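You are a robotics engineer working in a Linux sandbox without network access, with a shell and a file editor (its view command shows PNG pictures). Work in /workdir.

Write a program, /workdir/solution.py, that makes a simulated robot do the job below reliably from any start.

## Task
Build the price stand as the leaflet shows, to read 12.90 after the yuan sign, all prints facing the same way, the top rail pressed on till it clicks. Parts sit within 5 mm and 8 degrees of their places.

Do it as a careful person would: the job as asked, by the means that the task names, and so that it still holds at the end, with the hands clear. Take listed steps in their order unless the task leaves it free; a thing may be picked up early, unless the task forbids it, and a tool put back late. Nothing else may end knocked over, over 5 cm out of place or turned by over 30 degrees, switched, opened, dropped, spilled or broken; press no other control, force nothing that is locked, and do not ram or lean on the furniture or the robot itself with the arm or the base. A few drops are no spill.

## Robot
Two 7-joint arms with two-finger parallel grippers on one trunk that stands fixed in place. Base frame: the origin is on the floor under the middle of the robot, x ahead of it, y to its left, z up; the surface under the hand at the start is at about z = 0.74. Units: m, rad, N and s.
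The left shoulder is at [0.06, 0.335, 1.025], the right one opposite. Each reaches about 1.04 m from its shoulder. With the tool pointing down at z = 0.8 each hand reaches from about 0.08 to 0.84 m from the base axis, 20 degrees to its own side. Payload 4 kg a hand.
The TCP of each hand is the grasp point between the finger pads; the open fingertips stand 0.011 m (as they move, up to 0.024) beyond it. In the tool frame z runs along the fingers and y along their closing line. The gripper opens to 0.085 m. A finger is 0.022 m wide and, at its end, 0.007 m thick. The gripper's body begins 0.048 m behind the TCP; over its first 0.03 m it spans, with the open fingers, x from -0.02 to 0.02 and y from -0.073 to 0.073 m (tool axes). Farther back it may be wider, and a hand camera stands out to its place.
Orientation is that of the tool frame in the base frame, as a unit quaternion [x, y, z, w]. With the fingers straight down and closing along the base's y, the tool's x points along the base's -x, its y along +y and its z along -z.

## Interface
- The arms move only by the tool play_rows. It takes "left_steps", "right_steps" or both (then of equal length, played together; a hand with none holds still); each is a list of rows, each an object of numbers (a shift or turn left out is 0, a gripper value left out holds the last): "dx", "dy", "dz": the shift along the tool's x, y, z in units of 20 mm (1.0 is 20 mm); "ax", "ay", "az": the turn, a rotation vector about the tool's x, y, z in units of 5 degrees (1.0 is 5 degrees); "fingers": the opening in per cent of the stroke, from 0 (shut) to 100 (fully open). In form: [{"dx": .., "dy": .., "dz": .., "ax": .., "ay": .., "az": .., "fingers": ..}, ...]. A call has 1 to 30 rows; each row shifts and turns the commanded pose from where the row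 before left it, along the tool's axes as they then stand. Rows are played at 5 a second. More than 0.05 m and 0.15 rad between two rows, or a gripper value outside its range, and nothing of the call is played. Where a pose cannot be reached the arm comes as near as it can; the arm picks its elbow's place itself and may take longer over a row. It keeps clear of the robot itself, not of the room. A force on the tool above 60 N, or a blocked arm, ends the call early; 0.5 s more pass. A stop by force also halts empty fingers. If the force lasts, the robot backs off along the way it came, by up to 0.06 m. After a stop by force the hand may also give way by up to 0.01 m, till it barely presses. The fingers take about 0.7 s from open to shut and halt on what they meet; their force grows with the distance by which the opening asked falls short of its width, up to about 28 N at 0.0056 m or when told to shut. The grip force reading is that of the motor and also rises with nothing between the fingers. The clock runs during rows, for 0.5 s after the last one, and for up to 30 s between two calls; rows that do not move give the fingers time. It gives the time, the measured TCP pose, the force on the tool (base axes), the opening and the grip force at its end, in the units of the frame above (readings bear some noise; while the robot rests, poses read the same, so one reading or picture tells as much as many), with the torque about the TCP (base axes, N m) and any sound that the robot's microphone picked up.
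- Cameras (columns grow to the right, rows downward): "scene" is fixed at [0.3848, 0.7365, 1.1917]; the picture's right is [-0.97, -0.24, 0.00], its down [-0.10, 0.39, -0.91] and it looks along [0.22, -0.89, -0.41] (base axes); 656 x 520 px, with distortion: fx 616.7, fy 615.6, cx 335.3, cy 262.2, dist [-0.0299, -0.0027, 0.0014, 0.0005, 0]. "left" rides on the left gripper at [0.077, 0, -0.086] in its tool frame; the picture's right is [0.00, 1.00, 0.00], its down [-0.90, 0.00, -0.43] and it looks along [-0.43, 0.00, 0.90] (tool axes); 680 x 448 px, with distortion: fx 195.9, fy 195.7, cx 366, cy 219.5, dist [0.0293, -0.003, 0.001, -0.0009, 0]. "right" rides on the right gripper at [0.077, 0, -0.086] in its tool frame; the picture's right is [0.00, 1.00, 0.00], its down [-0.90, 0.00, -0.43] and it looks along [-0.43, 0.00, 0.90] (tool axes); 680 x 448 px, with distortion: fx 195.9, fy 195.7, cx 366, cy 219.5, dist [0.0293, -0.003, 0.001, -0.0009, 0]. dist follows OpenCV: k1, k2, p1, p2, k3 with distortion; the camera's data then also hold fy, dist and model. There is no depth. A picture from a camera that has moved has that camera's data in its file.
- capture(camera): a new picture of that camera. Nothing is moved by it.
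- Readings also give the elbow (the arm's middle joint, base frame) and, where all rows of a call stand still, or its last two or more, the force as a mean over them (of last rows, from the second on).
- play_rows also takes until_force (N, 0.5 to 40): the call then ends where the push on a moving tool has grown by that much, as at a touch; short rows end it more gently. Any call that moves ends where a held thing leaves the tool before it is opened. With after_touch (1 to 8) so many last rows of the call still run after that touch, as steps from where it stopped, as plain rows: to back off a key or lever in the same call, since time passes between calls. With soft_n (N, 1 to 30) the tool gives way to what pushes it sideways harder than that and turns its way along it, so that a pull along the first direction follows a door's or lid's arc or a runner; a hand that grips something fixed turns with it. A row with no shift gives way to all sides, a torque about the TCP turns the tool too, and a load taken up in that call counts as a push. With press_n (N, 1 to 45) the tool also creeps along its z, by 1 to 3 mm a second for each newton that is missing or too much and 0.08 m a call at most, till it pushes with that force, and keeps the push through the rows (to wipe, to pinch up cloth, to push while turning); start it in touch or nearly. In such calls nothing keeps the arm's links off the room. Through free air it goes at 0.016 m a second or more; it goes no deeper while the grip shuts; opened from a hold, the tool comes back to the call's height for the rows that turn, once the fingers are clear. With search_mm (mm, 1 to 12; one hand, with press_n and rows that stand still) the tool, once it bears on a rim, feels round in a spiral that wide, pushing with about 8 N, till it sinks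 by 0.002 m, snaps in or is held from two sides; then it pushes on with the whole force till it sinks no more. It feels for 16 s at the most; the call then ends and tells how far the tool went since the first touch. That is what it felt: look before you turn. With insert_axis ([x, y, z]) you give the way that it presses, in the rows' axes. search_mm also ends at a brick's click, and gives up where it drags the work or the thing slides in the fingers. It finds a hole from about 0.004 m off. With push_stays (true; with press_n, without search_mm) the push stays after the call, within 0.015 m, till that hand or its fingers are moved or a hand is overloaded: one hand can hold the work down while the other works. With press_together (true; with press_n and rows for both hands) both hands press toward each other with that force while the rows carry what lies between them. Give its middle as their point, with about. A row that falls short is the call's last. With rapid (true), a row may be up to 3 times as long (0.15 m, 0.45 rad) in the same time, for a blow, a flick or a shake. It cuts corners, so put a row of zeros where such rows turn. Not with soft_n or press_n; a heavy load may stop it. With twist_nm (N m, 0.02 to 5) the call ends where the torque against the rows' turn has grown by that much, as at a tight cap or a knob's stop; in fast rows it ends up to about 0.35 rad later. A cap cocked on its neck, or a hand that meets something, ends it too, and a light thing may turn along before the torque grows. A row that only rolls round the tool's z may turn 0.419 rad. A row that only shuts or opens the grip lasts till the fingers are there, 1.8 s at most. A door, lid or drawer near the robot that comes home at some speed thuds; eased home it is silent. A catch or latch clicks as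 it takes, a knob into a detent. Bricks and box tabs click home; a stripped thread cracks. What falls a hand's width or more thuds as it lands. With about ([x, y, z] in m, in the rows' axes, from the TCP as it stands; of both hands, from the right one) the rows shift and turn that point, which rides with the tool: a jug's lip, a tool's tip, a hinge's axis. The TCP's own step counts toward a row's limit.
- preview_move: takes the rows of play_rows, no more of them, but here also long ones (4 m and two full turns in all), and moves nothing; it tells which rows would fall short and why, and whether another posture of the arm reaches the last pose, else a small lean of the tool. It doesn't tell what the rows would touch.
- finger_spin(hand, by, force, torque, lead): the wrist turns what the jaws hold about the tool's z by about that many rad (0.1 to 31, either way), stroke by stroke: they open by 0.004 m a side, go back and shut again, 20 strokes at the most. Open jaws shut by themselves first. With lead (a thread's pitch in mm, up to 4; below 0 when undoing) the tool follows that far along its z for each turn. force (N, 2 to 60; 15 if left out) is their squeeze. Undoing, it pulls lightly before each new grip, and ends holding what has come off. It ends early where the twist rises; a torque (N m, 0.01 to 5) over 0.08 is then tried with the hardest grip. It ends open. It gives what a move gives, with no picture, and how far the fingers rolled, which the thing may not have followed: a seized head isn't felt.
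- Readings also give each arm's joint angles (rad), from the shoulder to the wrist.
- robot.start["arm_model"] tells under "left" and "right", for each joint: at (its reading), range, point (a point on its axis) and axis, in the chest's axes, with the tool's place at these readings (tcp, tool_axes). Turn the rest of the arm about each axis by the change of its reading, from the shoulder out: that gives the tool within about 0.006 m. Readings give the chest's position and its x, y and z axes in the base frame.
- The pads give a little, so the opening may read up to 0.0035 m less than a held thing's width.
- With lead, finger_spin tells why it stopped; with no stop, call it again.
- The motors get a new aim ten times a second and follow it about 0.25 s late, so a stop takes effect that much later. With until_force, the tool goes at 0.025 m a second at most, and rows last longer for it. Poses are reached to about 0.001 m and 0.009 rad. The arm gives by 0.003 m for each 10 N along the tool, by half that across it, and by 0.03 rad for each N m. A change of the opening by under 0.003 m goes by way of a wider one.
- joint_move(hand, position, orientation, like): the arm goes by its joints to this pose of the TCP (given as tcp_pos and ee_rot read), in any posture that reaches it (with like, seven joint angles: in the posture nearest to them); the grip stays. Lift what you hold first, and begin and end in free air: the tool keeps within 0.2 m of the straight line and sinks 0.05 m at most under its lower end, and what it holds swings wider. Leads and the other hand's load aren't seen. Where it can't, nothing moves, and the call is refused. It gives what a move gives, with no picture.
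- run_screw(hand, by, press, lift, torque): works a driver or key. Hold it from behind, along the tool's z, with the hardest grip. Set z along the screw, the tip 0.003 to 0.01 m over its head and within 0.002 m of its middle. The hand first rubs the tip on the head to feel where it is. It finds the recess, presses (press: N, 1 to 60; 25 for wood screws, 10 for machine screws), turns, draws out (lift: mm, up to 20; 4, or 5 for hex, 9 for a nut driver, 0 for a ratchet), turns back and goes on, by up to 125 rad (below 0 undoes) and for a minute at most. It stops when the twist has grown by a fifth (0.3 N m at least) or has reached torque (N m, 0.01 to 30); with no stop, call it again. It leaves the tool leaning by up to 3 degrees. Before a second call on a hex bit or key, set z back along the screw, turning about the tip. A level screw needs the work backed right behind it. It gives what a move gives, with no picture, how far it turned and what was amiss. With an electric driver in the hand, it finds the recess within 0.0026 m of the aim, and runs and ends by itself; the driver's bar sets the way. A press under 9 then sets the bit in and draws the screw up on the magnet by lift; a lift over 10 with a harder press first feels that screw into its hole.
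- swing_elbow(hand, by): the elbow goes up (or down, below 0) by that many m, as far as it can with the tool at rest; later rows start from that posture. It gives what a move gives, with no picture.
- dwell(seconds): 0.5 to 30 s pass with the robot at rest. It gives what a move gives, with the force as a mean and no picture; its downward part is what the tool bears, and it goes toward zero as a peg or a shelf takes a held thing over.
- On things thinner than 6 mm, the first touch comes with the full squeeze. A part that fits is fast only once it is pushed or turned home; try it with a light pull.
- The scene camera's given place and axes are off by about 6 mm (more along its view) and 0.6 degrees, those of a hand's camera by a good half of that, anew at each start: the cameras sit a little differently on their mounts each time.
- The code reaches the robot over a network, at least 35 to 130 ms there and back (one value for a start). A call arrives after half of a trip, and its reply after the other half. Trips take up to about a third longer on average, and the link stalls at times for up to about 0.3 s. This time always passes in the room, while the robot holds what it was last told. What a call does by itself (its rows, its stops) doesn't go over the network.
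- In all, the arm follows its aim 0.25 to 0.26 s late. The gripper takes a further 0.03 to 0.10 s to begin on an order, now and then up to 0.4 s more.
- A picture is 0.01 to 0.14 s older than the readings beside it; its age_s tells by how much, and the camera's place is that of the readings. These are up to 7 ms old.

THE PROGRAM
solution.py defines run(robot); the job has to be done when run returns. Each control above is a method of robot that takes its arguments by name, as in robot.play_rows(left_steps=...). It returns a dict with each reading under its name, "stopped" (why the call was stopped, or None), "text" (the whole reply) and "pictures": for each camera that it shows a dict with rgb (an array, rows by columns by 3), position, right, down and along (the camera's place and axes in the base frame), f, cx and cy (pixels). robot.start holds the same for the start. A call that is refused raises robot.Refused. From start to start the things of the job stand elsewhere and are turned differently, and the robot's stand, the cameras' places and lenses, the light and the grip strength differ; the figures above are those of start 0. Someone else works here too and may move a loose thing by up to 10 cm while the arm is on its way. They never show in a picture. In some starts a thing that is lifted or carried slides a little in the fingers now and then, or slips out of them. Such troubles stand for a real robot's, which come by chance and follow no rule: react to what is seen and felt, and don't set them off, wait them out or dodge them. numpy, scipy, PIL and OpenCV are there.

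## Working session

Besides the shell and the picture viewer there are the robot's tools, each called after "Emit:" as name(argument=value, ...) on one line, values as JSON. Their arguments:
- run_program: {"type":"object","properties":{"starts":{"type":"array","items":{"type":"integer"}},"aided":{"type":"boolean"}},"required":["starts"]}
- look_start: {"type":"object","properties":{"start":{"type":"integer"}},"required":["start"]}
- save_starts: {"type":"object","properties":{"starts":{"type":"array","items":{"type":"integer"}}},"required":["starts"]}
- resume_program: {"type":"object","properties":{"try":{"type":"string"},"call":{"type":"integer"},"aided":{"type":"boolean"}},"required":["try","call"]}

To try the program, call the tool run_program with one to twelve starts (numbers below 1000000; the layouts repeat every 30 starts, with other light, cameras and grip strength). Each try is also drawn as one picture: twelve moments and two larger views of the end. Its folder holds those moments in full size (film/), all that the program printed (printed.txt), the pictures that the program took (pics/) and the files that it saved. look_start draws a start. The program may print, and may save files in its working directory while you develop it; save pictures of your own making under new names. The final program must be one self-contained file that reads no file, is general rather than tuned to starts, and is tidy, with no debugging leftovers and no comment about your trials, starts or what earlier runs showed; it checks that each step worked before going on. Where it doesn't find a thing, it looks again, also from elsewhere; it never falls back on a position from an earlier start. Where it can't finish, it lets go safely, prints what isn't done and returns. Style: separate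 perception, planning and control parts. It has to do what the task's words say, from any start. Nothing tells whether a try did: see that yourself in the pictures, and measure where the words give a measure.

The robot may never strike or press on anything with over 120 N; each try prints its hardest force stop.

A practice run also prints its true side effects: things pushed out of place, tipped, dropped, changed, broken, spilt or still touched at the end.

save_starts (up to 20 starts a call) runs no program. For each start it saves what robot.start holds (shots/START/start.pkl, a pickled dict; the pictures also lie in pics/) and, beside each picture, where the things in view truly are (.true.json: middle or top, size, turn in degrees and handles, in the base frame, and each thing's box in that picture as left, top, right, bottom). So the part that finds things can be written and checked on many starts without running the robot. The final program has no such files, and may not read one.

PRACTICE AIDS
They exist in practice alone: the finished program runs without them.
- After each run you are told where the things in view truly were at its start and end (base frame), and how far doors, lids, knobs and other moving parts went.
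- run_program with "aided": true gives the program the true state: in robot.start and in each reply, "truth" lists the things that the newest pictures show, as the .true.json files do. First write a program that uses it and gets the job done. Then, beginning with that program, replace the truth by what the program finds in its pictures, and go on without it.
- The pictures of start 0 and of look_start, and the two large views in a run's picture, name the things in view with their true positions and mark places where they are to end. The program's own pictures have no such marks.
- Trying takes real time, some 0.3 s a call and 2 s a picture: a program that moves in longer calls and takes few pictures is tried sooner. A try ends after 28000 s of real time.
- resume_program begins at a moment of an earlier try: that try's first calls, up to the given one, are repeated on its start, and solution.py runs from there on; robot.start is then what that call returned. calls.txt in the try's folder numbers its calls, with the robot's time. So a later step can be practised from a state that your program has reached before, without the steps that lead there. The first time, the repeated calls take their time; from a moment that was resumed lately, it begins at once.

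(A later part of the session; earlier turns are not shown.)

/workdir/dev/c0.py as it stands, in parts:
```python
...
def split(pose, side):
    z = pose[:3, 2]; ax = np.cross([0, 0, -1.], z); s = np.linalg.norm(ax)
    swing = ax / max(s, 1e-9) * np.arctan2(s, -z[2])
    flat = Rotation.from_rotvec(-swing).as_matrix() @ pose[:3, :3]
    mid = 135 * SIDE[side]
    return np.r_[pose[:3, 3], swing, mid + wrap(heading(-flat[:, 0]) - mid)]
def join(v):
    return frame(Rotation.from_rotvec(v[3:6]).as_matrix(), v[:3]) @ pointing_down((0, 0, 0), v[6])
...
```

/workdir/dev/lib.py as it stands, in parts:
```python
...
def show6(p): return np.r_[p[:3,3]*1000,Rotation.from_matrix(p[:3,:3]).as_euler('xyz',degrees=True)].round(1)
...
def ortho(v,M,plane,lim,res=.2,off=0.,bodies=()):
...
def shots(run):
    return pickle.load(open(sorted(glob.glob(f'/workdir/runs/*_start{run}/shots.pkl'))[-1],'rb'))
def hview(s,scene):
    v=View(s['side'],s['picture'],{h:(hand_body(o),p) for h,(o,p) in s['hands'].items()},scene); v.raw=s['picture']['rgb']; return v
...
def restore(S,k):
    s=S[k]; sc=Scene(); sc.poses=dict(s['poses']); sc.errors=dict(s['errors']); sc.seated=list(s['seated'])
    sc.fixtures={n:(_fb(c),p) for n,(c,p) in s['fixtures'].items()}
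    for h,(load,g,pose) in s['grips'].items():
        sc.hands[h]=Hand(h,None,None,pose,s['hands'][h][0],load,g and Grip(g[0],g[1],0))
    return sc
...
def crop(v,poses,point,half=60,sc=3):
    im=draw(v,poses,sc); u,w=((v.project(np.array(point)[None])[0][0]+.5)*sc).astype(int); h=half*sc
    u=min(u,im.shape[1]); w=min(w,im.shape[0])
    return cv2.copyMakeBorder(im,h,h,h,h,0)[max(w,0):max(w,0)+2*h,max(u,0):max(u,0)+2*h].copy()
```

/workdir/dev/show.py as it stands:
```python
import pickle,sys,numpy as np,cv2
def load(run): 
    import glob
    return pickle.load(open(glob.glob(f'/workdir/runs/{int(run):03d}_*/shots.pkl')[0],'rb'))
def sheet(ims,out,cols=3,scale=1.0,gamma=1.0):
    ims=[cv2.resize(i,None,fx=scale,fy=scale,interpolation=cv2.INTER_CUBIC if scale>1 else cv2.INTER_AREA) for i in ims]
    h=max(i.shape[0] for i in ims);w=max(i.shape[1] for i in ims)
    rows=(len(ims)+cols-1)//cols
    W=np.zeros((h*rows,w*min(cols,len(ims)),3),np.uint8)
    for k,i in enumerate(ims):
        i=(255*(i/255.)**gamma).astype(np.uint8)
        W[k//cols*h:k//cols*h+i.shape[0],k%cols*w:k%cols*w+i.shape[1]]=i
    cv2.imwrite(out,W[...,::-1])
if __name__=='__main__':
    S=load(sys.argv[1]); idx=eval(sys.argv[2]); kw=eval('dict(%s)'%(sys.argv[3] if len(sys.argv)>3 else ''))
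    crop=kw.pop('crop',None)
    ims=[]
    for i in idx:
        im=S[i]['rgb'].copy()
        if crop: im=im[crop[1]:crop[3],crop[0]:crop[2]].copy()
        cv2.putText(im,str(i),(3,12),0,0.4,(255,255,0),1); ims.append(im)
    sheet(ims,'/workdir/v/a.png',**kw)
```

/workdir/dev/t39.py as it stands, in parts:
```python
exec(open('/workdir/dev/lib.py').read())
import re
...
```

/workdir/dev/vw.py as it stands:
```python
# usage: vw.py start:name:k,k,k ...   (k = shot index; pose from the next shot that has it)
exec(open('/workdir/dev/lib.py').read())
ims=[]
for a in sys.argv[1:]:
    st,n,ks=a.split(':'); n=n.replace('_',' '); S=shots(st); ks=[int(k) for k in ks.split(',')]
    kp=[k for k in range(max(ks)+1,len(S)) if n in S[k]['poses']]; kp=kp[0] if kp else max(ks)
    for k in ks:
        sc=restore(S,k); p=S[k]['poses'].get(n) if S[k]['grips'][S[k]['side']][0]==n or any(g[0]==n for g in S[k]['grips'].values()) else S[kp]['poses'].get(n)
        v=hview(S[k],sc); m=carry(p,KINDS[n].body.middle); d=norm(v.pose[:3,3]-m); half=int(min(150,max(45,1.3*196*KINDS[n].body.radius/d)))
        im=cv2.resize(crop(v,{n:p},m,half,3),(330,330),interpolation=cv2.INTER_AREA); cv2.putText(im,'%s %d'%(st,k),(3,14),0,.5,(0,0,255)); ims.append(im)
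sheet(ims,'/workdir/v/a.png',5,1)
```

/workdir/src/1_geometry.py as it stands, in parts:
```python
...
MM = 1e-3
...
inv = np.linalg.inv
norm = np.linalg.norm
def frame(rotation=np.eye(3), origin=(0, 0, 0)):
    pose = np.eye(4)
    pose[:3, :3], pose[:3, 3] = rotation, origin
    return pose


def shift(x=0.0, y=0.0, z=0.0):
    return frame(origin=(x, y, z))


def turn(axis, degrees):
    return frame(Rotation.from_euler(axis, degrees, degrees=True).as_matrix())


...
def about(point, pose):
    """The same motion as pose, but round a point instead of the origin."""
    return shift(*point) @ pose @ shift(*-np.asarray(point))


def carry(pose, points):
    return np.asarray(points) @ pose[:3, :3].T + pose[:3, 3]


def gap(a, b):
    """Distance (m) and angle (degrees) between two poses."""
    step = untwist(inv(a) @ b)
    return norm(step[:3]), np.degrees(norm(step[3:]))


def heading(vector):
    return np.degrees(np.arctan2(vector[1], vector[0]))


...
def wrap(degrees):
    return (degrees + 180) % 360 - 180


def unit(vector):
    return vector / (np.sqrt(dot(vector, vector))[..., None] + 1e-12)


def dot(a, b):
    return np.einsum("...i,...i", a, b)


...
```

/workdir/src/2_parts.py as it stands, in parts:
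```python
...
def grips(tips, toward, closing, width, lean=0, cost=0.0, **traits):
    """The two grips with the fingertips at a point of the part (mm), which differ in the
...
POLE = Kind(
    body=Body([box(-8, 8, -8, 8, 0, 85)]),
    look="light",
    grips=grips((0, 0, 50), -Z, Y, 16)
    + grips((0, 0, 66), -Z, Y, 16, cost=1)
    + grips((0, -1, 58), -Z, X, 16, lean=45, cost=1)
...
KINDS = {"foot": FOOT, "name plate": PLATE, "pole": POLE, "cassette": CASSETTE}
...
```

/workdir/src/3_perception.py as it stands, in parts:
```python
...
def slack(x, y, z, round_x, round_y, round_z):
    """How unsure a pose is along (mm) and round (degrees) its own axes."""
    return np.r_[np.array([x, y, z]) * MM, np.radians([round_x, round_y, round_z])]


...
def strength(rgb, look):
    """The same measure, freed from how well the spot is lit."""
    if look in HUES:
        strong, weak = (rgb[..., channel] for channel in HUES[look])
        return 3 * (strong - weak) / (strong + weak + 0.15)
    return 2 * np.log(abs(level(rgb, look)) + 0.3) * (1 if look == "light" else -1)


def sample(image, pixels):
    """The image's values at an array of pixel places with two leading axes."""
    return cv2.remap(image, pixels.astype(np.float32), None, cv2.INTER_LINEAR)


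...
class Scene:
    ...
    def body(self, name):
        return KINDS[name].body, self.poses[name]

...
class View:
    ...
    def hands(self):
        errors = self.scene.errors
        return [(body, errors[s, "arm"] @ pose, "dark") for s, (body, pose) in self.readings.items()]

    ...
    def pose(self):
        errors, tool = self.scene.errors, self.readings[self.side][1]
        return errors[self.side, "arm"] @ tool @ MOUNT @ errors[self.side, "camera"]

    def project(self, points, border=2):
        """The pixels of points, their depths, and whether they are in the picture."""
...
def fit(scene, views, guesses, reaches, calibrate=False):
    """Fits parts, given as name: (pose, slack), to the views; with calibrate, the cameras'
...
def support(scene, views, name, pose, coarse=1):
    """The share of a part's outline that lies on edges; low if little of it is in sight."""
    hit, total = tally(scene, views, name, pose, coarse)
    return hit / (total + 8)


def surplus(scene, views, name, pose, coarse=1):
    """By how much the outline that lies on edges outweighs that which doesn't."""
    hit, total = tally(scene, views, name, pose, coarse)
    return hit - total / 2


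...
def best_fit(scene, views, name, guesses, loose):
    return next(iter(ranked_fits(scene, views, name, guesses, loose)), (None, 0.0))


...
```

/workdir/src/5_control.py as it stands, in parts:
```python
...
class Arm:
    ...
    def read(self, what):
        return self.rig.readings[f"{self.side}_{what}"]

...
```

```bash
cd /workdir; grep -n "do_step  pole" -A75 runs/024_start421/log.txt | cut -c1-190
```

```text
67: 149.1  do_step  pole
68- 149.1    take_hold  pole
69- 154.4      go left [ 556.  170.  860.   -0.   -0. -179.] j67 [55. -9.] ey 0.2138
70- 154.4      confirm pole [21] sup 0.52 moved (0.7 0.7 0.0|-0.0 0.0 -0.0) 
71- 154.4      close_on left pole grasp(left w16 o36 (0.0 0.0 74.1|180.0 0.0 180.0))
72- 161.4        . play_ left {'until_force': 5} [554.3 168.9 817.5] 0.0359 [-0.3, -0.1, 0.8]  []
73- 162.6        . play_ left {} [554.3 169.  817.8] 0.0161 [0.6, 0.1, 0.3]  []
74- 164.1    insert  left
75- 168.5      go left [456.  22. 889.  -0.  -0.  80.] j67 [57. 57.] ey 0.2074
76- 168.5      confirm foot [22, 23] sup 0.86 moved (0.2 0.1 -0.2|-0.0 0.0 0.0) 
77- 168.5      load pole [22, 23] sup 0.56 slid (9.7 0.3 -1.4|-1.1 -10.6 -0.1)  off seat (11.7 0.8 57.3|-0.7 -11.2 -0.0)
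78- 168.5      SETBACK the pole has shifted in the fingers
79- 172.6    insert  left
80- 174.5      go left [458.  26. 890. -10.   3.  80.] j67 [50. 68.] ey 0.2537
81- 174.5      confirm foot [24, 25] sup 0.85 moved (-0.1 0.2 -0.2|-0.0 0.0 -0.0) 
82- 174.5      load pole [24, 25] sup 0.59 slid (1.3 0.1 -2.4|-0.4 -0.1 -0.1)  off seat (1.8 0.2 57.1|-0.6 -0.1 -0.4)
83- 177.9      SETBACK the left arm fell short
84- 179.5    free_itself left
85- 183.4      go left [ 360.  370. 1000.    0.   -0.   90.] j67 [64. 96.] ey 0.3404
86- 184.9    insert  left
87- 188.1      go left [459.  25. 893. -10.   3.  80.] j67 [52. 60.] ey 0.2748
88- 188.1      confirm foot [26, 27] sup 0.85 moved (0.2 0.1 0.1|-0.0 0.0 0.1) 
89- 188.1      load pole [26, 27] sup 0.54 slid (3.7 -0.3 0.4|-0.0 -2.1 -0.1)  off seat (2.7 -0.8 60.5|-0.1 -2.5 -0.0)
90- 195.6      confirm foot [28, 29] sup 0.87 moved (0.1 0.1 0.2|-0.0 0.0 -0.1) 
91- 195.6      load pole [28, 29] sup 0.43 slid (-1.9 -0.2 0.0|0.3 3.3 0.1)  off seat (-1.0 -0.7 37.2|0.4 2.8 0.2)
92- 200.7      confirm foot [30, 31] sup 0.87 moved (-0.2 -0.1 0.0|-0.0 0.0 -0.0) 
93- 200.7      load pole [30, 31] sup 0.41 slid (0.0 0.0 -1.9|0.1 0.9 -0.0)  off seat (1.3 0.7 35.4|0.1 0.9 0.1)
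94- 203.7      confirm foot [32, 33] sup 0.86 moved (0.0 -0.1 0.0|-0.0 0.0 0.1) 
95- 203.7      load pole [32, 33] sup 0.48 slid (-1.6 -0.1 -3.0|0.0 2.1 0.0)  off seat (-1.9 -0.2 35.9|-0.1 2.1 0.1)
96- 206.8      . play_ left {'until_force': 4} [456.4  19.2 870.3] 0.016 [-0.2, 0.6, 0.4]  []
97- 208.6      . play_ left {'press_n': 5} [456.7  18.8 870.1] 0.016 [-0.8, -0.4, 4.3]  []
98- 225.4      . play_ left {'press_n': 10.0, 'search_mm': 4} [457.6  16.8 868.9] 0.016 [-2.5, 0.5, 6.4]  ['the left tool went since the first touch: [0.001, -0.0018, -0.0011]']
99- 229.6      . play_ left {'press_n': 10.0} [457.2  16.2 868.4] 0.016 [-2.1, 0.8, 10.5]  []
100- 232.5      check_seat pole [34, 35] sup 0.19
101- 232.5      SETBACK the pole isn't to be seen in its seat
102- 234.5    find_again  pole
103- 236.4      go left [600.  51. 908.   0.  -0.  90.] j67 [73. 55.] ey 0.2314
104- 239.1      go left [347. 118. 908.   0.  -0.  60.] j67 [49. 69.] ey 0.3066
105- 245.5      go left [ 420.  164.  905.  -15.   26. -150.] j67 [ 78. -30.] ey 0.2842
106- 245.5      study  pole (633.2 154.0 743.5|17.1 9.3 -28.2)
107- 250.8        go left [ 546.  195.  839.   -0.    0. -150.] j67 [ 51. -37.] ey 0.2347
108- 252.9        go left [585.  49. 839.   0.   0. 180.] j67 [ 61. -26.] ey 0.1729
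109- 258.6        go left [561. 198. 856.  26. -15.  60.] j67 [56. 59.] ey 0.2057
110- 258.6        way round pole [39, 40, 41] (632.8 152.8 743.6|14.7 3.0 -3.8) lead inf sup 0.16
111- 258.6      study  pole (462.5 -78.5 766.9|-83.6 -10.9 -8.0)
112- 262.2        go right [ 471. -140.  827.   -0.    0. -150.] j67 [42.  1.] ey -0.2469
113- 262.2        NO WAY right [ 380.   18.  827.   -0.    0. -150.]
114- 266.5        go left [ 360.  370. 1000.    0.   -0.   90.] j67 [64. 98.] ey 0.341
115- 268.5        go right [ 380.   18.  827.   -0.    0. -150.] j67 [ 44. -21.] ey -0.1545
116- 275.2        go right [413.  -9. 871.  42.  -0.  60.] j67 [ 37. -75.] ey -0.2831
117- 275.2        way round pole [42, 43, 44] (460.9 -5.9 737.3|-0.5 -0.2 -109.2) lead inf sup 0.29
118- 275.2      survey  False
119- 288.4        go right [ 360. -370. 1000.   -0.   -0.  -90.] j67 [64. 97.] ey -0.3403
120- 292.0        go left [500. 200. 950.   8. -29.  15.] j67 [36. 95.] ey 0.3059
121- 293.7        go left [630. 170. 950.   5. -19.  15.] j67 [ 52. 121.] ey 0.3096
122- 297.1        go left [600. 120. 950.   0.  -0.  90.] j67 [75. 63.] ey 0.2664
123- 300.6        go left [520. 200. 950.  -0. -10. 180.] j67 [ 49. -16.] ey 0.2708
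124- 305.2        go left [470.  80. 950. -25.   0.  90.] j67 [47. 80.] ey 0.3431
125- 308.6        go left [ 360.  370. 1000.    0.   -0.   90.] j67 [65. 98.] ey 0.3416
126- 312.2        go right [ 500. -200.  950.   -8.  -29.  -15.] j67 [36. 94.] ey -0.3088
127- 313.9        go right [ 630. -170.  950.   -5.  -19.  -15.] j67 [ 54. 120.] ey -0.3118
128- 317.3        go right [ 600. -120.  950.   -0.   -0.  -90.] j67 [75. 62.] ey -0.2672
129- 320.8        go right [ 520. -200.  950.    0.  -10. -180.] j67 [ 50. -17.] ey -0.2729
130- 325.4        go right [470. -80. 950.  25.   0. -90.] j67 [47. 77.] ey -0.3508
131- 325.4      study  pole (697.7 -234.2 734.3|0.1 -0.8 -168.9)
132- 341.8        go right [ 644. -321.  832.   -0.   -0.  -60.] j67 [ 60. 109.] ey -0.384
133- 344.0        go right [ 772. -171.  843.   -8.  -13.  -30.] j67 [ 67. 121.] ey -0.2538
134- 348.0        go right [ 753. -321.  832.   -0.    0. -120.] j67 [79. 57.] ey -0.3466
135- 348.0        way round pole [55, 56, 57] (626.4 -213.5 755.4|-3.3 -5.2 89.8) lead inf sup 0.35
136- 348.0      study  pole (695.2 -247.3 741.3|0.8 -7.2 -50.4)
137- 354.4        go right [ 643. -335.  839.    0.    0.  180.] j67 [59.  3.] ey -0.3265
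138- 357.4        go right [ 596. -226.  850.  -13.    8. -120.] j67 [75. 36.] ey -0.2583
139- 360.3        go right [ 637. -331.  839.   -0.   -0.  -60.] j67 [ 61. 104.] ey -0.4101
140- 360.3        way round pole [58, 59, 60] (620.5 -253.8 748.3|1.0 0.9 -52.7) lead inf sup 0.26
141- 360.3      survey  True
142- 367.7        go right [ 360. -370. 1000.   -0.   -0.  -90.] j67 [65. 96.] ey -0.3492
```

```bash
cd /workdir; python3 dev/vw.py 421:pole:22,23,24,25,26,27,28,29,30,31,32,33
```

```text
(no output)
```

View /workdir/v/a.png

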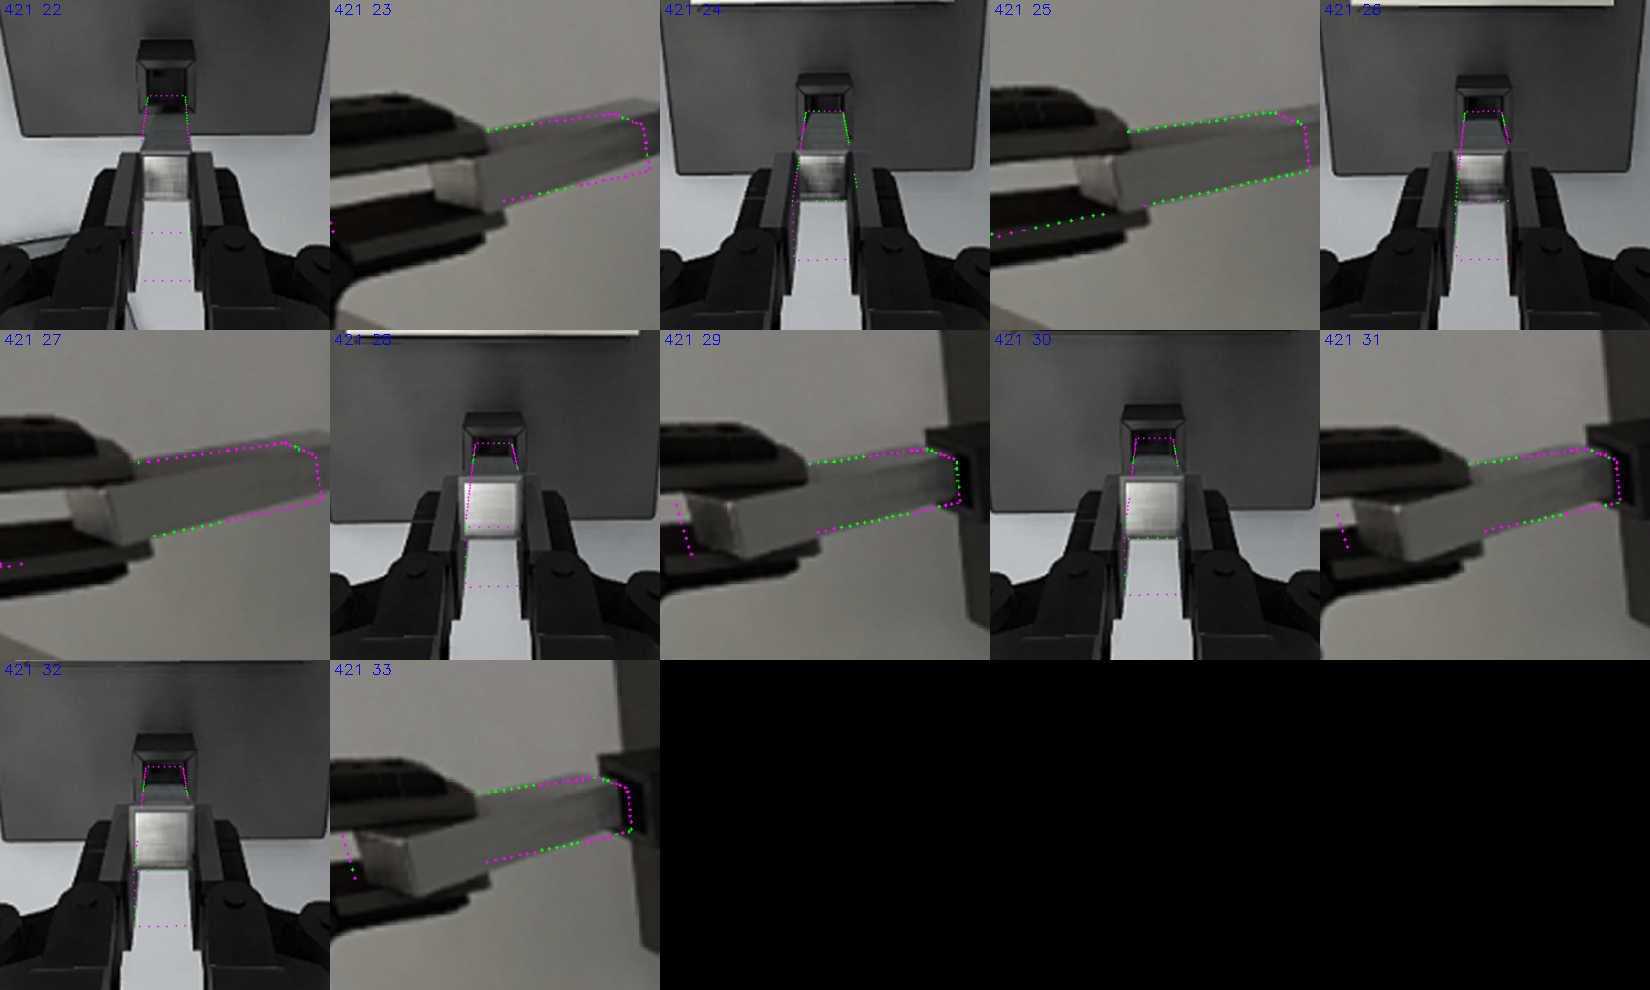

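```bash
cd /workdir; cat > /tmp/t.py <<'E'
exec(open('/workdir/dev/lib.py').read())
S=shots(421); ims=[]
for k in (34,35,36,37,38,42,43,44,len(S)-2,len(S)-1):
    sc=restore(S,k); v=hview(S[k],sc); m=np.array([.452,.018,.81]); d=norm(v.pose[:3,3]-m); half=int(min(150,max(45,196*.075/d)))
    im=cv2.resize(crop(v,{},m,half,3),(330,330),interpolation=cv2.INTER_AREA); cv2.putText(im,str(k),(3,14),0,.5,(0,0,255)); ims.append(im)
sheet(ims,'/workdir/v/a.png',5,1)
E
python3 /tmp/t.py; grep -n "drag  pole" -B3 -A12 runs/024_start421/log.txt | cut -c1-170 | head -50
```

```text
347-1062.1        go left [ 665.  370.  836.  -13.    8. -120.] j67 [ 79. -50.] ey 0.4143
348-1064.7        go left [ 682.  371.  812.   15.    0. -150.] j67 [ 63. -41.] ey 0.3128
349-1064.7        way round pole [188, 189, 190] (760.8 283.6 756.1|-90.2 -13.7 -0.1) lead inf sup 0.59
350:1064.7    drag  pole
351-1064.7    take_hold  pole
352-1064.7      SETBACK there is no free grip on the pole
353-1071.7    find_again  pole
354-1075.3      go left [ 661.  435.  908.   -0.    0. -150.] j67 [ 72. -23.] ey 0.4116
355-1078.5      go left [661. 217. 908.   0.   0. 150.] j67 [75. 10.] ey 0.3253
356-1079.6      go left [661. 217. 908.   0.   0. 150.] j67 [74. 10.] ey 0.3267
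357-1079.6      study  pole (760.1 277.8 758.1|-92.6 -15.7 0.2)
358-1082.2        go left [673. 266. 812.   0.   0. 150.] j67 [63. 12.] ey 0.3587
359-1084.7        go left [ 673.  375.  812.   -0.    0. -150.] j67 [ 61. -29.] ey 0.3798
360-1089.5        go left [681. 276. 830. -36. -21. -60.] j67 [ 37. -71.] ey 0.4745
361-1089.5        way round pole [194, 195, 196] (760.6 273.4 754.6|-89.7 -15.7 -0.1) lead inf sup 0.72
362:1089.5    drag  pole
363-1089.5    take_hold  pole
364-1089.5      SETBACK there is no free grip on the pole
365-1095.2    find_again  pole
366-1101.0      go left [ 661.  425.  908.   -0.    0. -150.] j67 [ 73. -25.] ey 0.4059
367-1103.5      go left [661. 207. 908.   0.   0. 150.] j67 [75.  8.] ey 0.3267
368-1104.6      go left [661. 207. 908.   0.   0. 150.] j67 [74.  8.] ey 0.326
369-1104.6      study  pole (759.9 269.2 759.3|-87.0 -15.8 -0.4)
370-1107.4        go left [672. 257. 817.   0.   0. 150.] j67 [64. 11.] ey 0.359
371-1111.7        . swing left {} [696.9 343.6 820.4] 0.0002 [-0.1, -0.3, 0.6] [0.3647, 0.4797, 1.2703] []
372-1111.7        go left [698. 344. 821. -26. -15. 180.] j67 [45. 27.] ey 0.4797
373-1114.3        go left [672. 257. 817.   0.   0. 150.] j67 [62. 20.] ey 0.3138
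374-1114.3        way round pole [200, 201, 202] (760.8 268.3 751.6|-91.7 -15.0 0.1) lead inf sup 0.46
--
442-1313.8        go left [ 670.  394.  837.   -0.    0. -150.] j67 [ 64. -19.] ey 0.347
443-1318.8        go left [682. 276. 826. -36. -21. -60.] j67 [ 46. -61.] ey 0.4181
444-1318.8        way round pole [247, 248, 249] (760.0 272.7 754.9|-89.9 -15.6 -0.2) lead inf sup 0.73
445:1318.8    drag  pole
446-1318.8    take_hold  pole
447-1318.8      SETBACK there is no free grip on the pole
448-1324.8    find_again  pole
449-1330.8      go left [ 661.  424.  908.   -0.    0. -150.] j67 [ 72. -18.] ey 0.3685
450-1333.3      go left [661. 206. 908.   0.   0. 150.] j67 [73. 15.] ey 0.2892
451-1334.4      go left [661. 206. 908.   0.   0. 150.] j67 [74. 16.] ey 0.2885
452-1334.4      study  pole (759.8 273.1 759.6|-90.5 -15.9 -0.1)
453-1337.4        go left [673. 261. 815.   0.   0. 150.] j67 [62. 21.] ey 0.3206
454-1340.0        go left [ 673.  370.  815.   -0.    0. -150.] j67 [ 61. -22.] ey 0.3378
455-1345.1        go left [680. 271. 833. -36. -21. -60.] j67 [ 45. -63.] ey 0.4203
456-1345.1        way round pole [253, 254, 255] (760.4 273.0 755.6|-89.6 -16.2 -0.1) lead inf sup 0.69
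457:1345.1    drag  pole
458-1345.1    take_hold  pole
459-1345.1      SETBACK there is no free grip on the pole
460-1350.2    find_again  pole
461-1356.0      go left [ 661.  424.  908.   -0.    0. -150.] j67 [ 72. -18.] ey 0.3751
462-1358.5      go left [661. 207. 908.   0.   0. 150.] j67 [73. 15.] ey 0.2963
```

View /workdir/v/a.png

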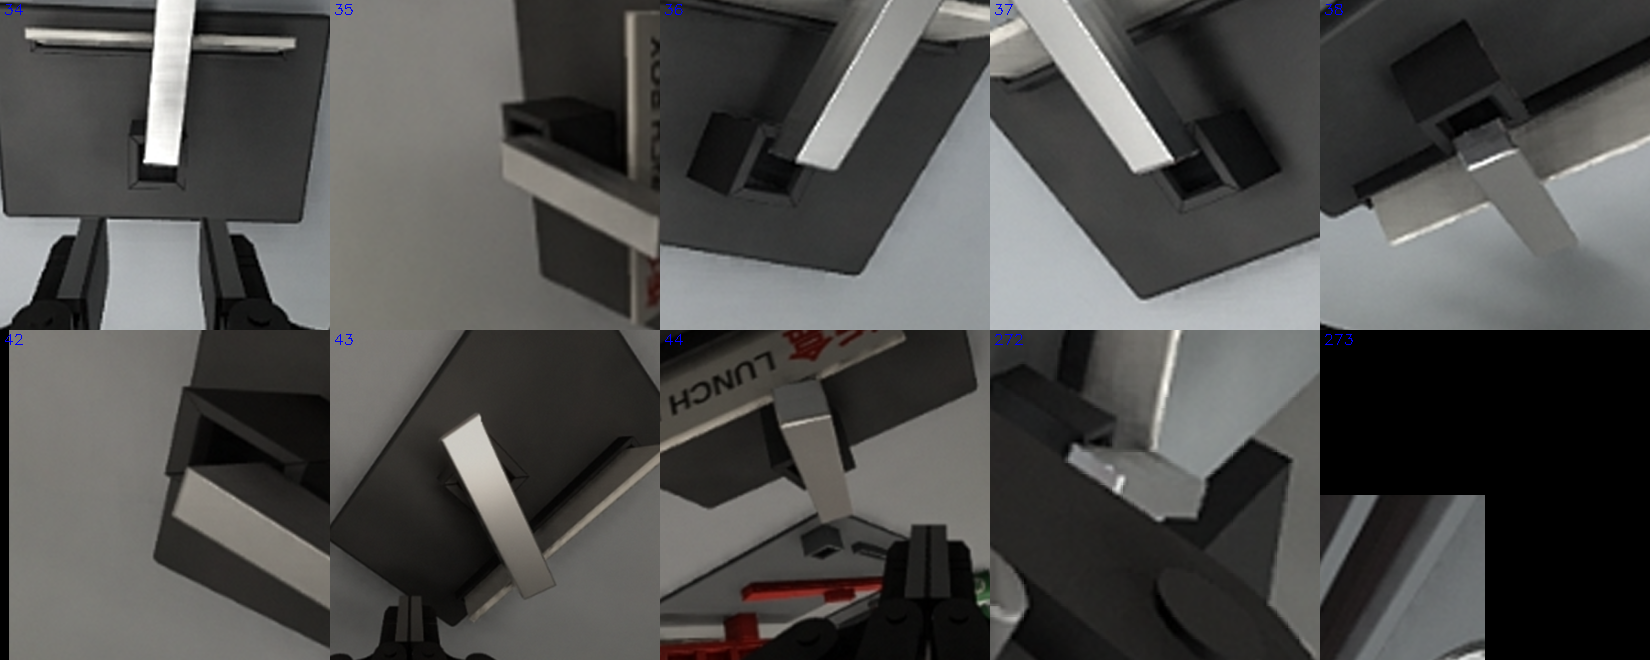

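```bash
cd /workdir; cat > /tmp/t.py <<'E'
import re,glob,numpy as np
for d in sorted(glob.glob('runs/02[04]_*')):
    out=[]
    for m in re.finditer(r'load (.*?) \[([\d, ]+)\] sup ([\d.]+) slid \((.*?)\|(.*?)\)',open(d+'/log.txt').read()):
        t=np.array(m[4].split(),float); r=np.array(m[5].split(),float)
        if np.linalg.norm(t)>3 or abs(r).max()>3 or float(m[3])<.55: out.append('%s#%s s%s (%.0f %.0f|%.0f)'%(m[1][-4:],m[2].split(',')[0],m[3][1:],t[0],t[2],r[1]))
    print(d[-8:],'; '.join(out))
E
python3 /tmp/t.py; cat > dev/t40.py <<'E'
exec(open('/workdir/dev/lib.py').read())
S=shots(421)
for k in (22,24,26,28,30,32):
    sc=restore(S,k); V=[hview(S[j],sc) for j in (k,k+1)]; h=sc.hands['left']
    axes=abs(h.grip.pose[:3,:3]); loose=(slack(2,.3,3,.5,1.5,.7).reshape(2,3)@axes.T).ravel()
    g0=inv(POLE.grips[0].pose); res=[]
    for dz in range(0,40,3):
        for a in range(-20,21,5):
            p=best_fit(sc,V,'pole',[h.pose@shift(z=dz*MM)@about(15*MM*Z,turn('y',a))@g0],loose)[0]
            res.append((surplus(sc,V,'pole',p),support(sc,V,'pole',p),p))
    res.sort(key=lambda r:-r[0]); seen=[]
    print(k)
    for s,u,p in res:
        if all(gap(p,q)[0]>3*MM or gap(p,q)[1]>3 for q in seen) and len(seen)<4: seen.append(p); print('   %.1f %.2f'%(s,u),show6(inv(h.pose)@p@shift(z=.085)))
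E
OMP_NUM_THREADS=1 python3 dev/t40.py
```

```text
start300 
start302 yuan#71 s.58 (1 3|0); le 1#82 s.51 (0 3|0); le 1#86 s.50 (-1 2|-0)
start303 late#16 s.79 (4 1|0); late#18 s.84 (4 1|-0); le 2#66 s.71 (-3 -2|1); rail#89 s.53 (-0 0|0); rail#132 s.34 (0 0|0); rail#134 s.39 (-0 2|-0); rail#136 s.42 (2 1|3); rail#138 s.37 (2 1|3); rail#140 s.43 (2 1|3); rail#142 s.41 (5 1|5); rail#144 s.38 (5 1|5); rail#146 s.43 (2 1|5); rail#148 s.43 (2 2|5); rail#150 s.41 (2 2|7); rail#152 s.38 (2 2|7); rail#154 s.43 (0 2|7); rail#156 s.43 (0 2|7); rail#161 s.32 (0 0|0); rail#163 s.32 (0 0|0)
start307 le 2#71 s.77 (3 2|-0); le 9#78 s.77 (2 2|0)
start309 late#11 s.73 (3 2|-0); late#13 s.77 (3 2|-0); le 2#50 s.80 (2 2|0)
start312 rail#85 s.80 (-0 0|0); star#94 s.32 (0 0|0)
start420 le 0#86 s.54 (-1 0|-0)
start421 pole#22 s.56 (10 -1|-11); pole#26 s.54 (4 0|-2); pole#28 s.43 (-2 0|3); pole#30 s.41 (0 -2|1); pole#32 s.48 (-2 -3|2)
start422 late#16 s.75 (2 -3|1); pole#23 s.72 (-2 3|0); le 1#57 s.50 (-0 -4|1); le 2#66 s.68 (4 3|1)
start423 late#16 s.66 (4 2|-0); le 0#79 s.52 (1 1|0)
start424 
start425 
start426 pole#18 s.65 (-2 2|1); ette#25 s.77 (-0 -1|-0); yuan#32 s.71 (1 3|1); le 1#39 s.73 (2 3|1); le 9#60 s.74 (2 3|-0); le 0#71 s.73 (2 3|-0); star#85 s.86 (2 3|0)
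start427 
start428 le 0#87 s.66 (-2 3|-1)
start429 le 9#64 s.77 (2 -2|0)
22
   16.4 0.64 [   5.4    0.7   15.7  179.7   14.6 -179.9]
   11.3 0.57 [   7.1    1.1  -10.9  179.5   10.9 -179.9]
   10.2 0.56 [   8.7   -0.1    6.7  180.    13.9 -180. ]
   8.1 0.55 [  6.9   0.6  15.4 179.8  17.5 180. ]
24
   23.8 0.71 [   6.2    0.3   15.8  179.9   15.1 -179.9]
   20.1 0.67 [  7.1   0.3  15.3 180.   17.6 180. ]
   15.3 0.62 [   4.9    0.1   16.7  179.9   11.1 -179.8]
   14.1 0.62 [   7.4   -0.5   24.6 -179.6   19.1 -179.9]
26
   25.8 0.71 [   7.6    0.1   13.5  179.9   21.5 -179.9]
   16.2 0.61 [   9.2    0.2    5.4  179.9   20.2 -180. ]
   10.6 0.56 [  12.7   -1.7   14.8 -179.2   24.4  179.9]
   9.6 0.57 [   6.6   -1.2   23.4 -179.4   20.8 -179.9]
28
   12.6 0.60 [  13.3    0.4   -0.3  179.6   22.2 -180. ]
   10.2 0.58 [   8.1    0.4    8.1  179.7   20.4 -180. ]
   4.6 0.51 [   3.7   -0.1   12.6 -179.9   13.9 -179.9]
   1.7 0.47 [   6.5   -0.2    8.4 -179.9   14.9 -179.9]
30
   13.0 0.60 [  12.9    0.5   -0.1  179.6   22.  -179.9]
   7.6 0.54 [  10.3    0.4    4.3  179.7   21.1 -179.8]
   7.4 0.54 [   7.3   -0.2    9.2 -179.9   19.5 -180. ]
   2.8 0.49 [   5.7   -0.4    9.2 -179.8   14.9 -179.9]
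32
   14.9 0.62 [  13.2    0.5   -0.2  179.6   21.9 -179.9]
   10.0 0.56 [  11.6    0.9   -0.7  179.6   22.9 -179.9]
   6.4 0.53 [   6.     0.    11.7  179.9   19.1 -180. ]
   4.5 0.51 [   4.    -0.2   11.9 -179.9   14.  -179.9]
```

```bash
cd /workdir; grep -n "do_step  tile 0" -A48 runs/024_start422/log.txt | grep -v " go \| \. " | cut -c1-170; cat > /tmp/t.py <<'E'
exec(open('/workdir/dev/lib.py').read())
S=shots(421); ims=[]
p=S[197]['poses'].get('pole'); p=shift(.7606,.2734,.7546)@frame(Rotation.from_euler('xyz',[-89.7,-15.7,-.1],degrees=True).as_matrix())
for k in (194,195,196):
    sc=restore(S,k); v=hview(S[k],sc); m=carry(p,POLE.body.middle)
    ims.append(cv2.resize(crop(v,{'pole':p},m,90,3),(440,440),interpolation=cv2.INTER_AREA))
S=shots(422)
for k in (-3,-2,-1):
    sc=restore(S,k); v=hview(S[k],sc); ims.append(cv2.resize(crop(v,{},np.array([.469,.011,.87]),100,3),(440,440),interpolation=cv2.INTER_AREA))
sheet(ims,'/workdir/v/a.png',3,1)
E
python3 /tmp/t.py
```

```text
241: 531.9  do_step  tile 0
242- 531.9    take_hold  tile 0
244- 538.8      confirm tile 0 [91] sup 0.71 moved (-0.1 -1.2 0.0|0.0 -0.0 -0.2) 
245- 538.8      close_on right tile 0 grasp(right w5 o25 (0.0 0.0 69.3|180.0 0.0 0.0))
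248- 544.4    insert  right
251- 549.1      SETBACK the tile 0 left the fingers
252- 550.7    find_again  tile 0
254- 552.6      NO WAY right [524. 144. 908.   0.   0. 180.]
258- 564.4      study  tile 0 (594.1 -24.1 743.5|-91.1 -1.9 10.7)
262- 574.6        way round tile 0 [95, 96, 97] (581.0 36.9 742.7|-88.3 1.1 -168.4) lead 0.6 sup 0.82
263- 574.6    take_hold  tile 0
266- 584.9      confirm tile 0 [98] sup 0.88 moved (-1.6 0.8 0.3|-0.8 0.2 0.0) 
267- 584.9      close_on right tile 0 grasp(right w36 o43 (0.0 -23.6 38.9|180.0 70.0 -90.0))
271- 596.8    hand_over  right
274- 610.6      load tile 0 [99, 100] sup 0.78 slid (-0.3 -0.4 1.0|-0.1 -0.5 -0.0)  off seat (-103.8 -51.3 -9.6|-43.9 37.1 -106.4)
275- 612.9      load tile 0 [101, 102] sup 0.80 slid (-0.1 -0.1 -0.1|-0.1 -0.1 -0.1)  off seat (-104.0 -51.1 -9.9|-44.1 37.0 -106.4)
276- 612.9      close_on left tile 0 grasp(left w5 o21 (-6.3 0.0 70.8|180.0 -20.0 0.0))
280- 634.1    insert  left
284- 644.9      confirm foot [103, 104] sup 0.80 moved (1.4 0.9 0.2|-0.0 -0.0 -0.2) 
285- 644.9      confirm cassette [103, 104] sup 0.78 moved (-1.4 0.2 -0.3|-0.1 -0.1 -0.0) 
286- 644.9      load tile 0 [103, 104] sup 0.75 slid (0.6 0.0 1.2|-0.1 0.3 0.6)  off seat (1.9 -2.1 68.4|-0.1 0.5 0.9)
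287- 650.4      confirm foot [105, 106] sup 0.78 moved (-0.0 -0.1 0.0|-0.0 0.0 -0.0) 
288- 650.4      confirm cassette [105, 106] sup 0.83 moved (-0.4 -0.0 -0.2|0.1 0.1 0.1) 
289- 650.4      load tile 0 [105, 106] sup 0.73 slid (0.1 -0.1 0.9|0.4 -0.4 0.2)  off seat (0.5 0.1 47.8|0.6 -0.4 0.2)
```

View /workdir/v/a.png

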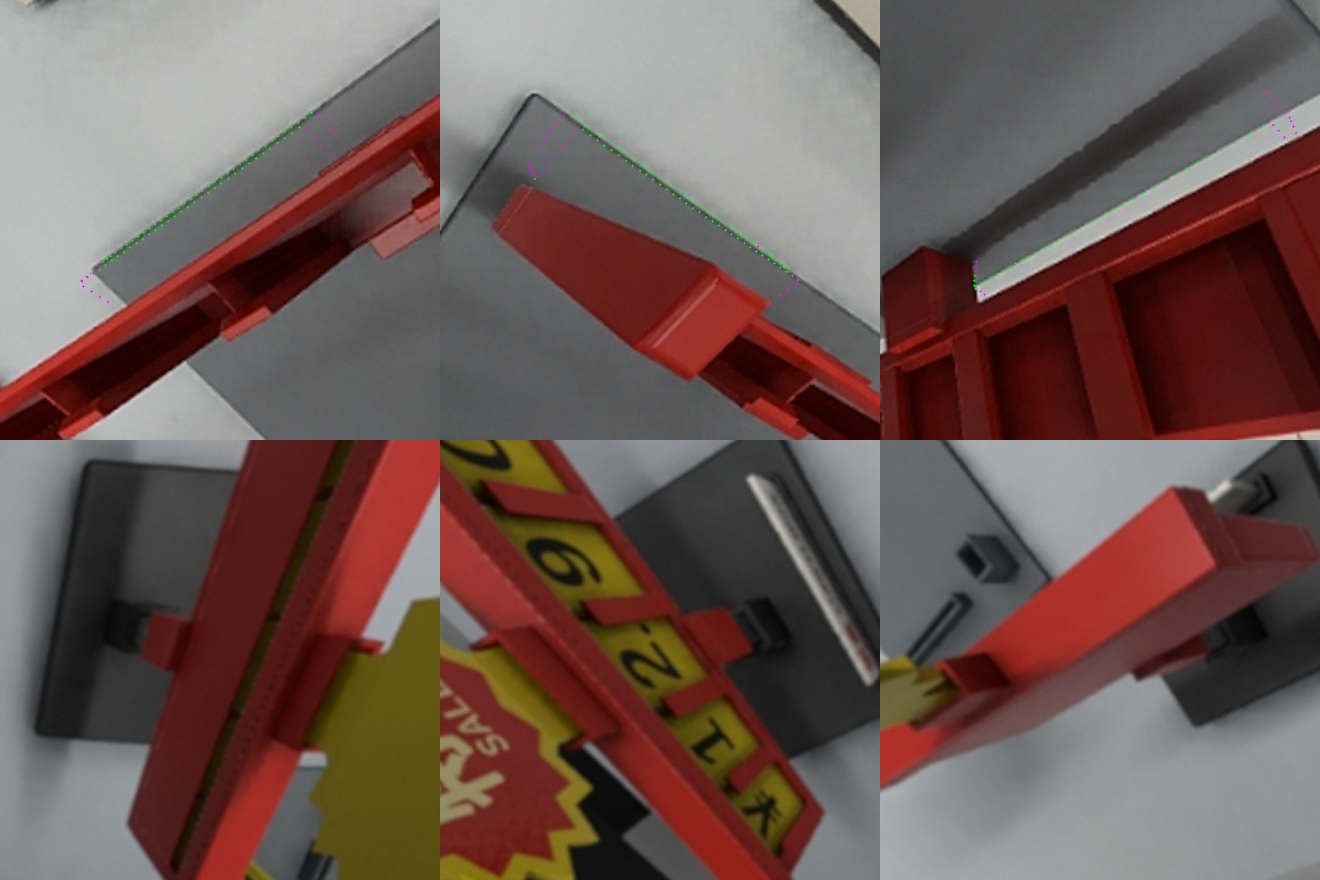

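```bash
cd /workdir; cat > dev/t41.py <<'E'
exec(open('/workdir/dev/lib.py').read())
import re
ims=[]
def sweep(v,kind,pose):
    out=[]
    for mark in kind.prints:
        pts=carry(pose,mark.points); facing=-dot(unit(pts.mean(0)-v.pose[:3,3]),pose[:3,:3]@mark.normal)
        if facing<.5 or not v.project(pts)[2].all(): continue
        best=max((np.corrcoef(mark.ink,strength(sample(v.rgb,v.project(carry(pose@shift(dx*MM,0,dz*MM),mark.points))[0][None])[0],'light'))[0,1],dx,dz) for dx in np.arange(-2,2.1,.25) for dz in np.arange(-3,3.1,.125))
        out.append('%s c%.2f x%.2f z%.2f'%('F' if mark is kind.prints[0] else 'B',best[0],best[1],best[2]+(31.5 if mark is kind.prints[0] else 31)))
    return out
for d in sorted(glob.glob('/workdir/runs/02[0-4]_start*')):
    log=open(d+'/log.txt').read(); ms=[m for m in re.finditer(r'way round (tile \w+) \[(\d+), (\d+), (\d+)\] \((.*?)\|(.*?)\) lead (\S+) sup ([\d.]+)',log) if float(m[8])>.6]
    if not ms: continue
    S=pickle.load(open(d+'/shots.pkl','rb'))
    for m in ms:
        name=m[1]; ks=[int(m[i]) for i in (2,3,4)]
        pose=frame(Rotation.from_euler('xyz',np.array(m[6].split(),float),degrees=True).as_matrix(),np.array(m[5].split(),float)/1000)
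        if abs(pose[2,1])<.8: continue
        sc=restore(S,ks[-1]); V=[hview(S[k],sc) for k in ks]; sc.poses.pop(name,None)
        tr=[S[k]['truth'][name] for k in ks if name in S[k]['truth']]
        res=[]
        for v in V:
            p=fit(sc,[v],{name:(pose,slack(2,.3,2,.5,2,.5))},(3,2,2))[name]; res+=sweep(v,KINDS[name],p)
        print(d[-3:],name,m[7],'yawerr',tr and round(wrap(heading(pose[:3,0])-tr[-1]['yaw'])),res)
        if name=='tile 0':
            v=max(V,key=lambda v:abs(unit(pose[:3,3]-v.pose[:3,3])@pose[:3,1])); ims.append(ortho(v,pose,'xz',(-24,24,-6,68),.15,2.5*np.sign(pose[2,1])))
sheet(ims,'/workdir/v/a.png',5,1)
E
OMP_NUM_THREADS=1 python3 dev/t41.py
```

```text
303 tile 2 3.7 yawerr 0 ['F c0.96 x-0.25 z30.62', 'F c0.89 x0.00 z30.88', 'F c0.93 x0.25 z31.88']
338 tile yuan 3.5 yawerr 0 ['F c0.93 x0.00 z30.88', 'F c0.93 x-0.25 z30.12', 'F c0.93 x-0.25 z30.50']
338 tile yuan 2.7 yawerr 0 ['F c0.92 x-0.25 z29.62', 'F c0.92 x-0.50 z30.50', 'F c0.94 x-0.75 z30.00']
338 tile yuan 3.3 yawerr 0 ['F c0.93 x-0.25 z30.38', 'F c0.92 x-0.25 z29.62', 'F c0.94 x-0.50 z30.25']
338 tile yuan 3.0 yawerr 0 ['F c0.93 x-0.25 z30.50', 'F c0.92 x0.00 z29.50', 'F c0.94 x-0.50 z30.25']
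338 tile yuan 2.9 yawerr 0 ['F c0.93 x-0.50 z30.38', 'F c0.92 x-0.25 z29.88', 'F c0.94 x-0.50 z30.12']
338 tile yuan 2.9 yawerr 0 ['F c0.93 x-0.25 z30.38', 'F c0.92 x0.00 z29.62', 'F c0.94 x-0.50 z30.12']
338 tile yuan 3.0 yawerr 0 ['F c0.93 x-0.25 z30.50', 'F c0.92 x-0.25 z29.62', 'F c0.94 x-0.50 z30.25']
338 tile yuan 2.8 yawerr 0 ['F c0.93 x-0.25 z30.62', 'F c0.92 x-0.25 z29.50', 'F c0.94 x-0.50 z30.25']
338 tile yuan 2.8 yawerr 0 ['F c0.93 x-0.50 z30.38', 'F c0.92 x-0.25 z29.88', 'F c0.94 x-0.50 z30.12']
338 tile yuan 2.6 yawerr 0 ['F c0.93 x-0.25 z30.50', 'F c0.92 x0.00 z29.50', 'F c0.94 x-0.50 z30.12']
338 tile yuan 2.9 yawerr 0 ['F c0.93 x-0.25 z30.50', 'F c0.92 x-0.25 z29.38', 'F c0.94 x-0.50 z30.00']
338 tile yuan 2.9 yawerr 0 ['F c0.93 x-0.25 z30.50', 'F c0.92 x-0.25 z29.62', 'F c0.94 x-0.50 z30.12']
338 tile yuan 2.8 yawerr 0 ['F c0.93 x-0.25 z30.50', 'F c0.94 x-0.25 z30.25', 'F c0.92 x0.25 z29.38']
361 tile yuan 1.8 yawerr 0 ['B c0.89 x0.25 z31.00', 'B c0.83 x0.50 z31.00', 'B c0.84 x0.25 z31.75']
365 tile 2 1.9 yawerr -1 ['B c0.81 x1.00 z31.25', 'B c0.84 x1.00 z31.50', 'B c0.80 x1.00 z31.12']
365 tile 2 1.0 yawerr 0 ['B c0.82 x1.00 z31.25', 'B c0.49 x1.00 z31.00', 'B c0.90 x1.00 z31.62']
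365 tile 2 0.7 yawerr 0 ['B c0.54 x1.00 z31.75', 'B c0.84 x1.00 z30.88', 'B c0.60 x1.25 z31.50']
365 tile 0 0.5 yawerr 0 ['F c0.96 x0.00 z31.38', 'F c0.94 x0.00 z31.25', 'F c0.97 x-0.50 z30.62']
383 tile 2 5.0 yawerr 0 ['F c0.95 x-1.00 z31.38', 'F c0.95 x-1.75 z31.00', 'F c0.95 x-0.50 z31.38']
398 tile yuan 3.7 yawerr 0 ['F c0.92 x0.00 z30.62', 'F c0.92 x0.00 z30.62', 'F c0.92 x-0.25 z30.62']
398 tile yuan 4.1 yawerr 0 ['F c0.93 x-0.25 z31.00', 'F c0.93 x-0.25 z30.88', 'F c0.92 x-0.25 z30.50']
398 tile 1 4.3 yawerr 0 ['F c0.96 x-0.50 z31.25', 'F c0.96 x-0.25 z31.25', 'F c0.94 x0.00 z31.25']
406 tile yuan 2.6 yawerr 1 ['F c0.92 x0.50 z30.38', 'F c0.91 x0.00 z31.25', 'F c0.92 x-0.75 z30.50']
406 tile yuan 2.4 yawerr 0 ['F c0.91 x-0.25 z30.50', 'F c0.91 x-0.25 z31.38', 'F c0.72 x-0.50 z30.38']
406 tile yuan 3.9 yawerr 0 ['F c0.93 x0.00 z30.50', 'F c0.94 x0.00 z30.88', 'F c0.93 x0.00 z31.00']
406 tile 0 0.1 yawerr -180 ['B c0.54 x-0.50 z29.75', 'B c0.79 x-0.25 z30.88', 'B c0.79 x0.00 z31.25']
411 tile yuan 1.2 yawerr 0 ['B c0.79 x0.25 z31.50', 'B c0.86 x0.25 z31.38', 'B c0.68 x0.75 z32.75']
422 tile yuan 2.2 yawerr [] ['F c0.91 x-0.25 z30.62', 'F c0.89 x0.25 z30.12']
422 tile 0 0.6 yawerr [] ['F c0.96 x0.00 z32.25', 'F c0.93 x0.00 z31.00', 'F c0.94 x0.00 z30.75']
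429 tile 0 0.1 yawerr [] ['B c0.80 x-0.25 z30.88', 'B c0.77 x-0.50 z32.00', 'B c0.77 x0.50 z31.00']
429 tile 0 0.0 yawerr [] ['B c0.82 x0.25 z31.75', 'B c0.87 x0.25 z31.75', 'B c0.84 x0.25 z31.50']
```

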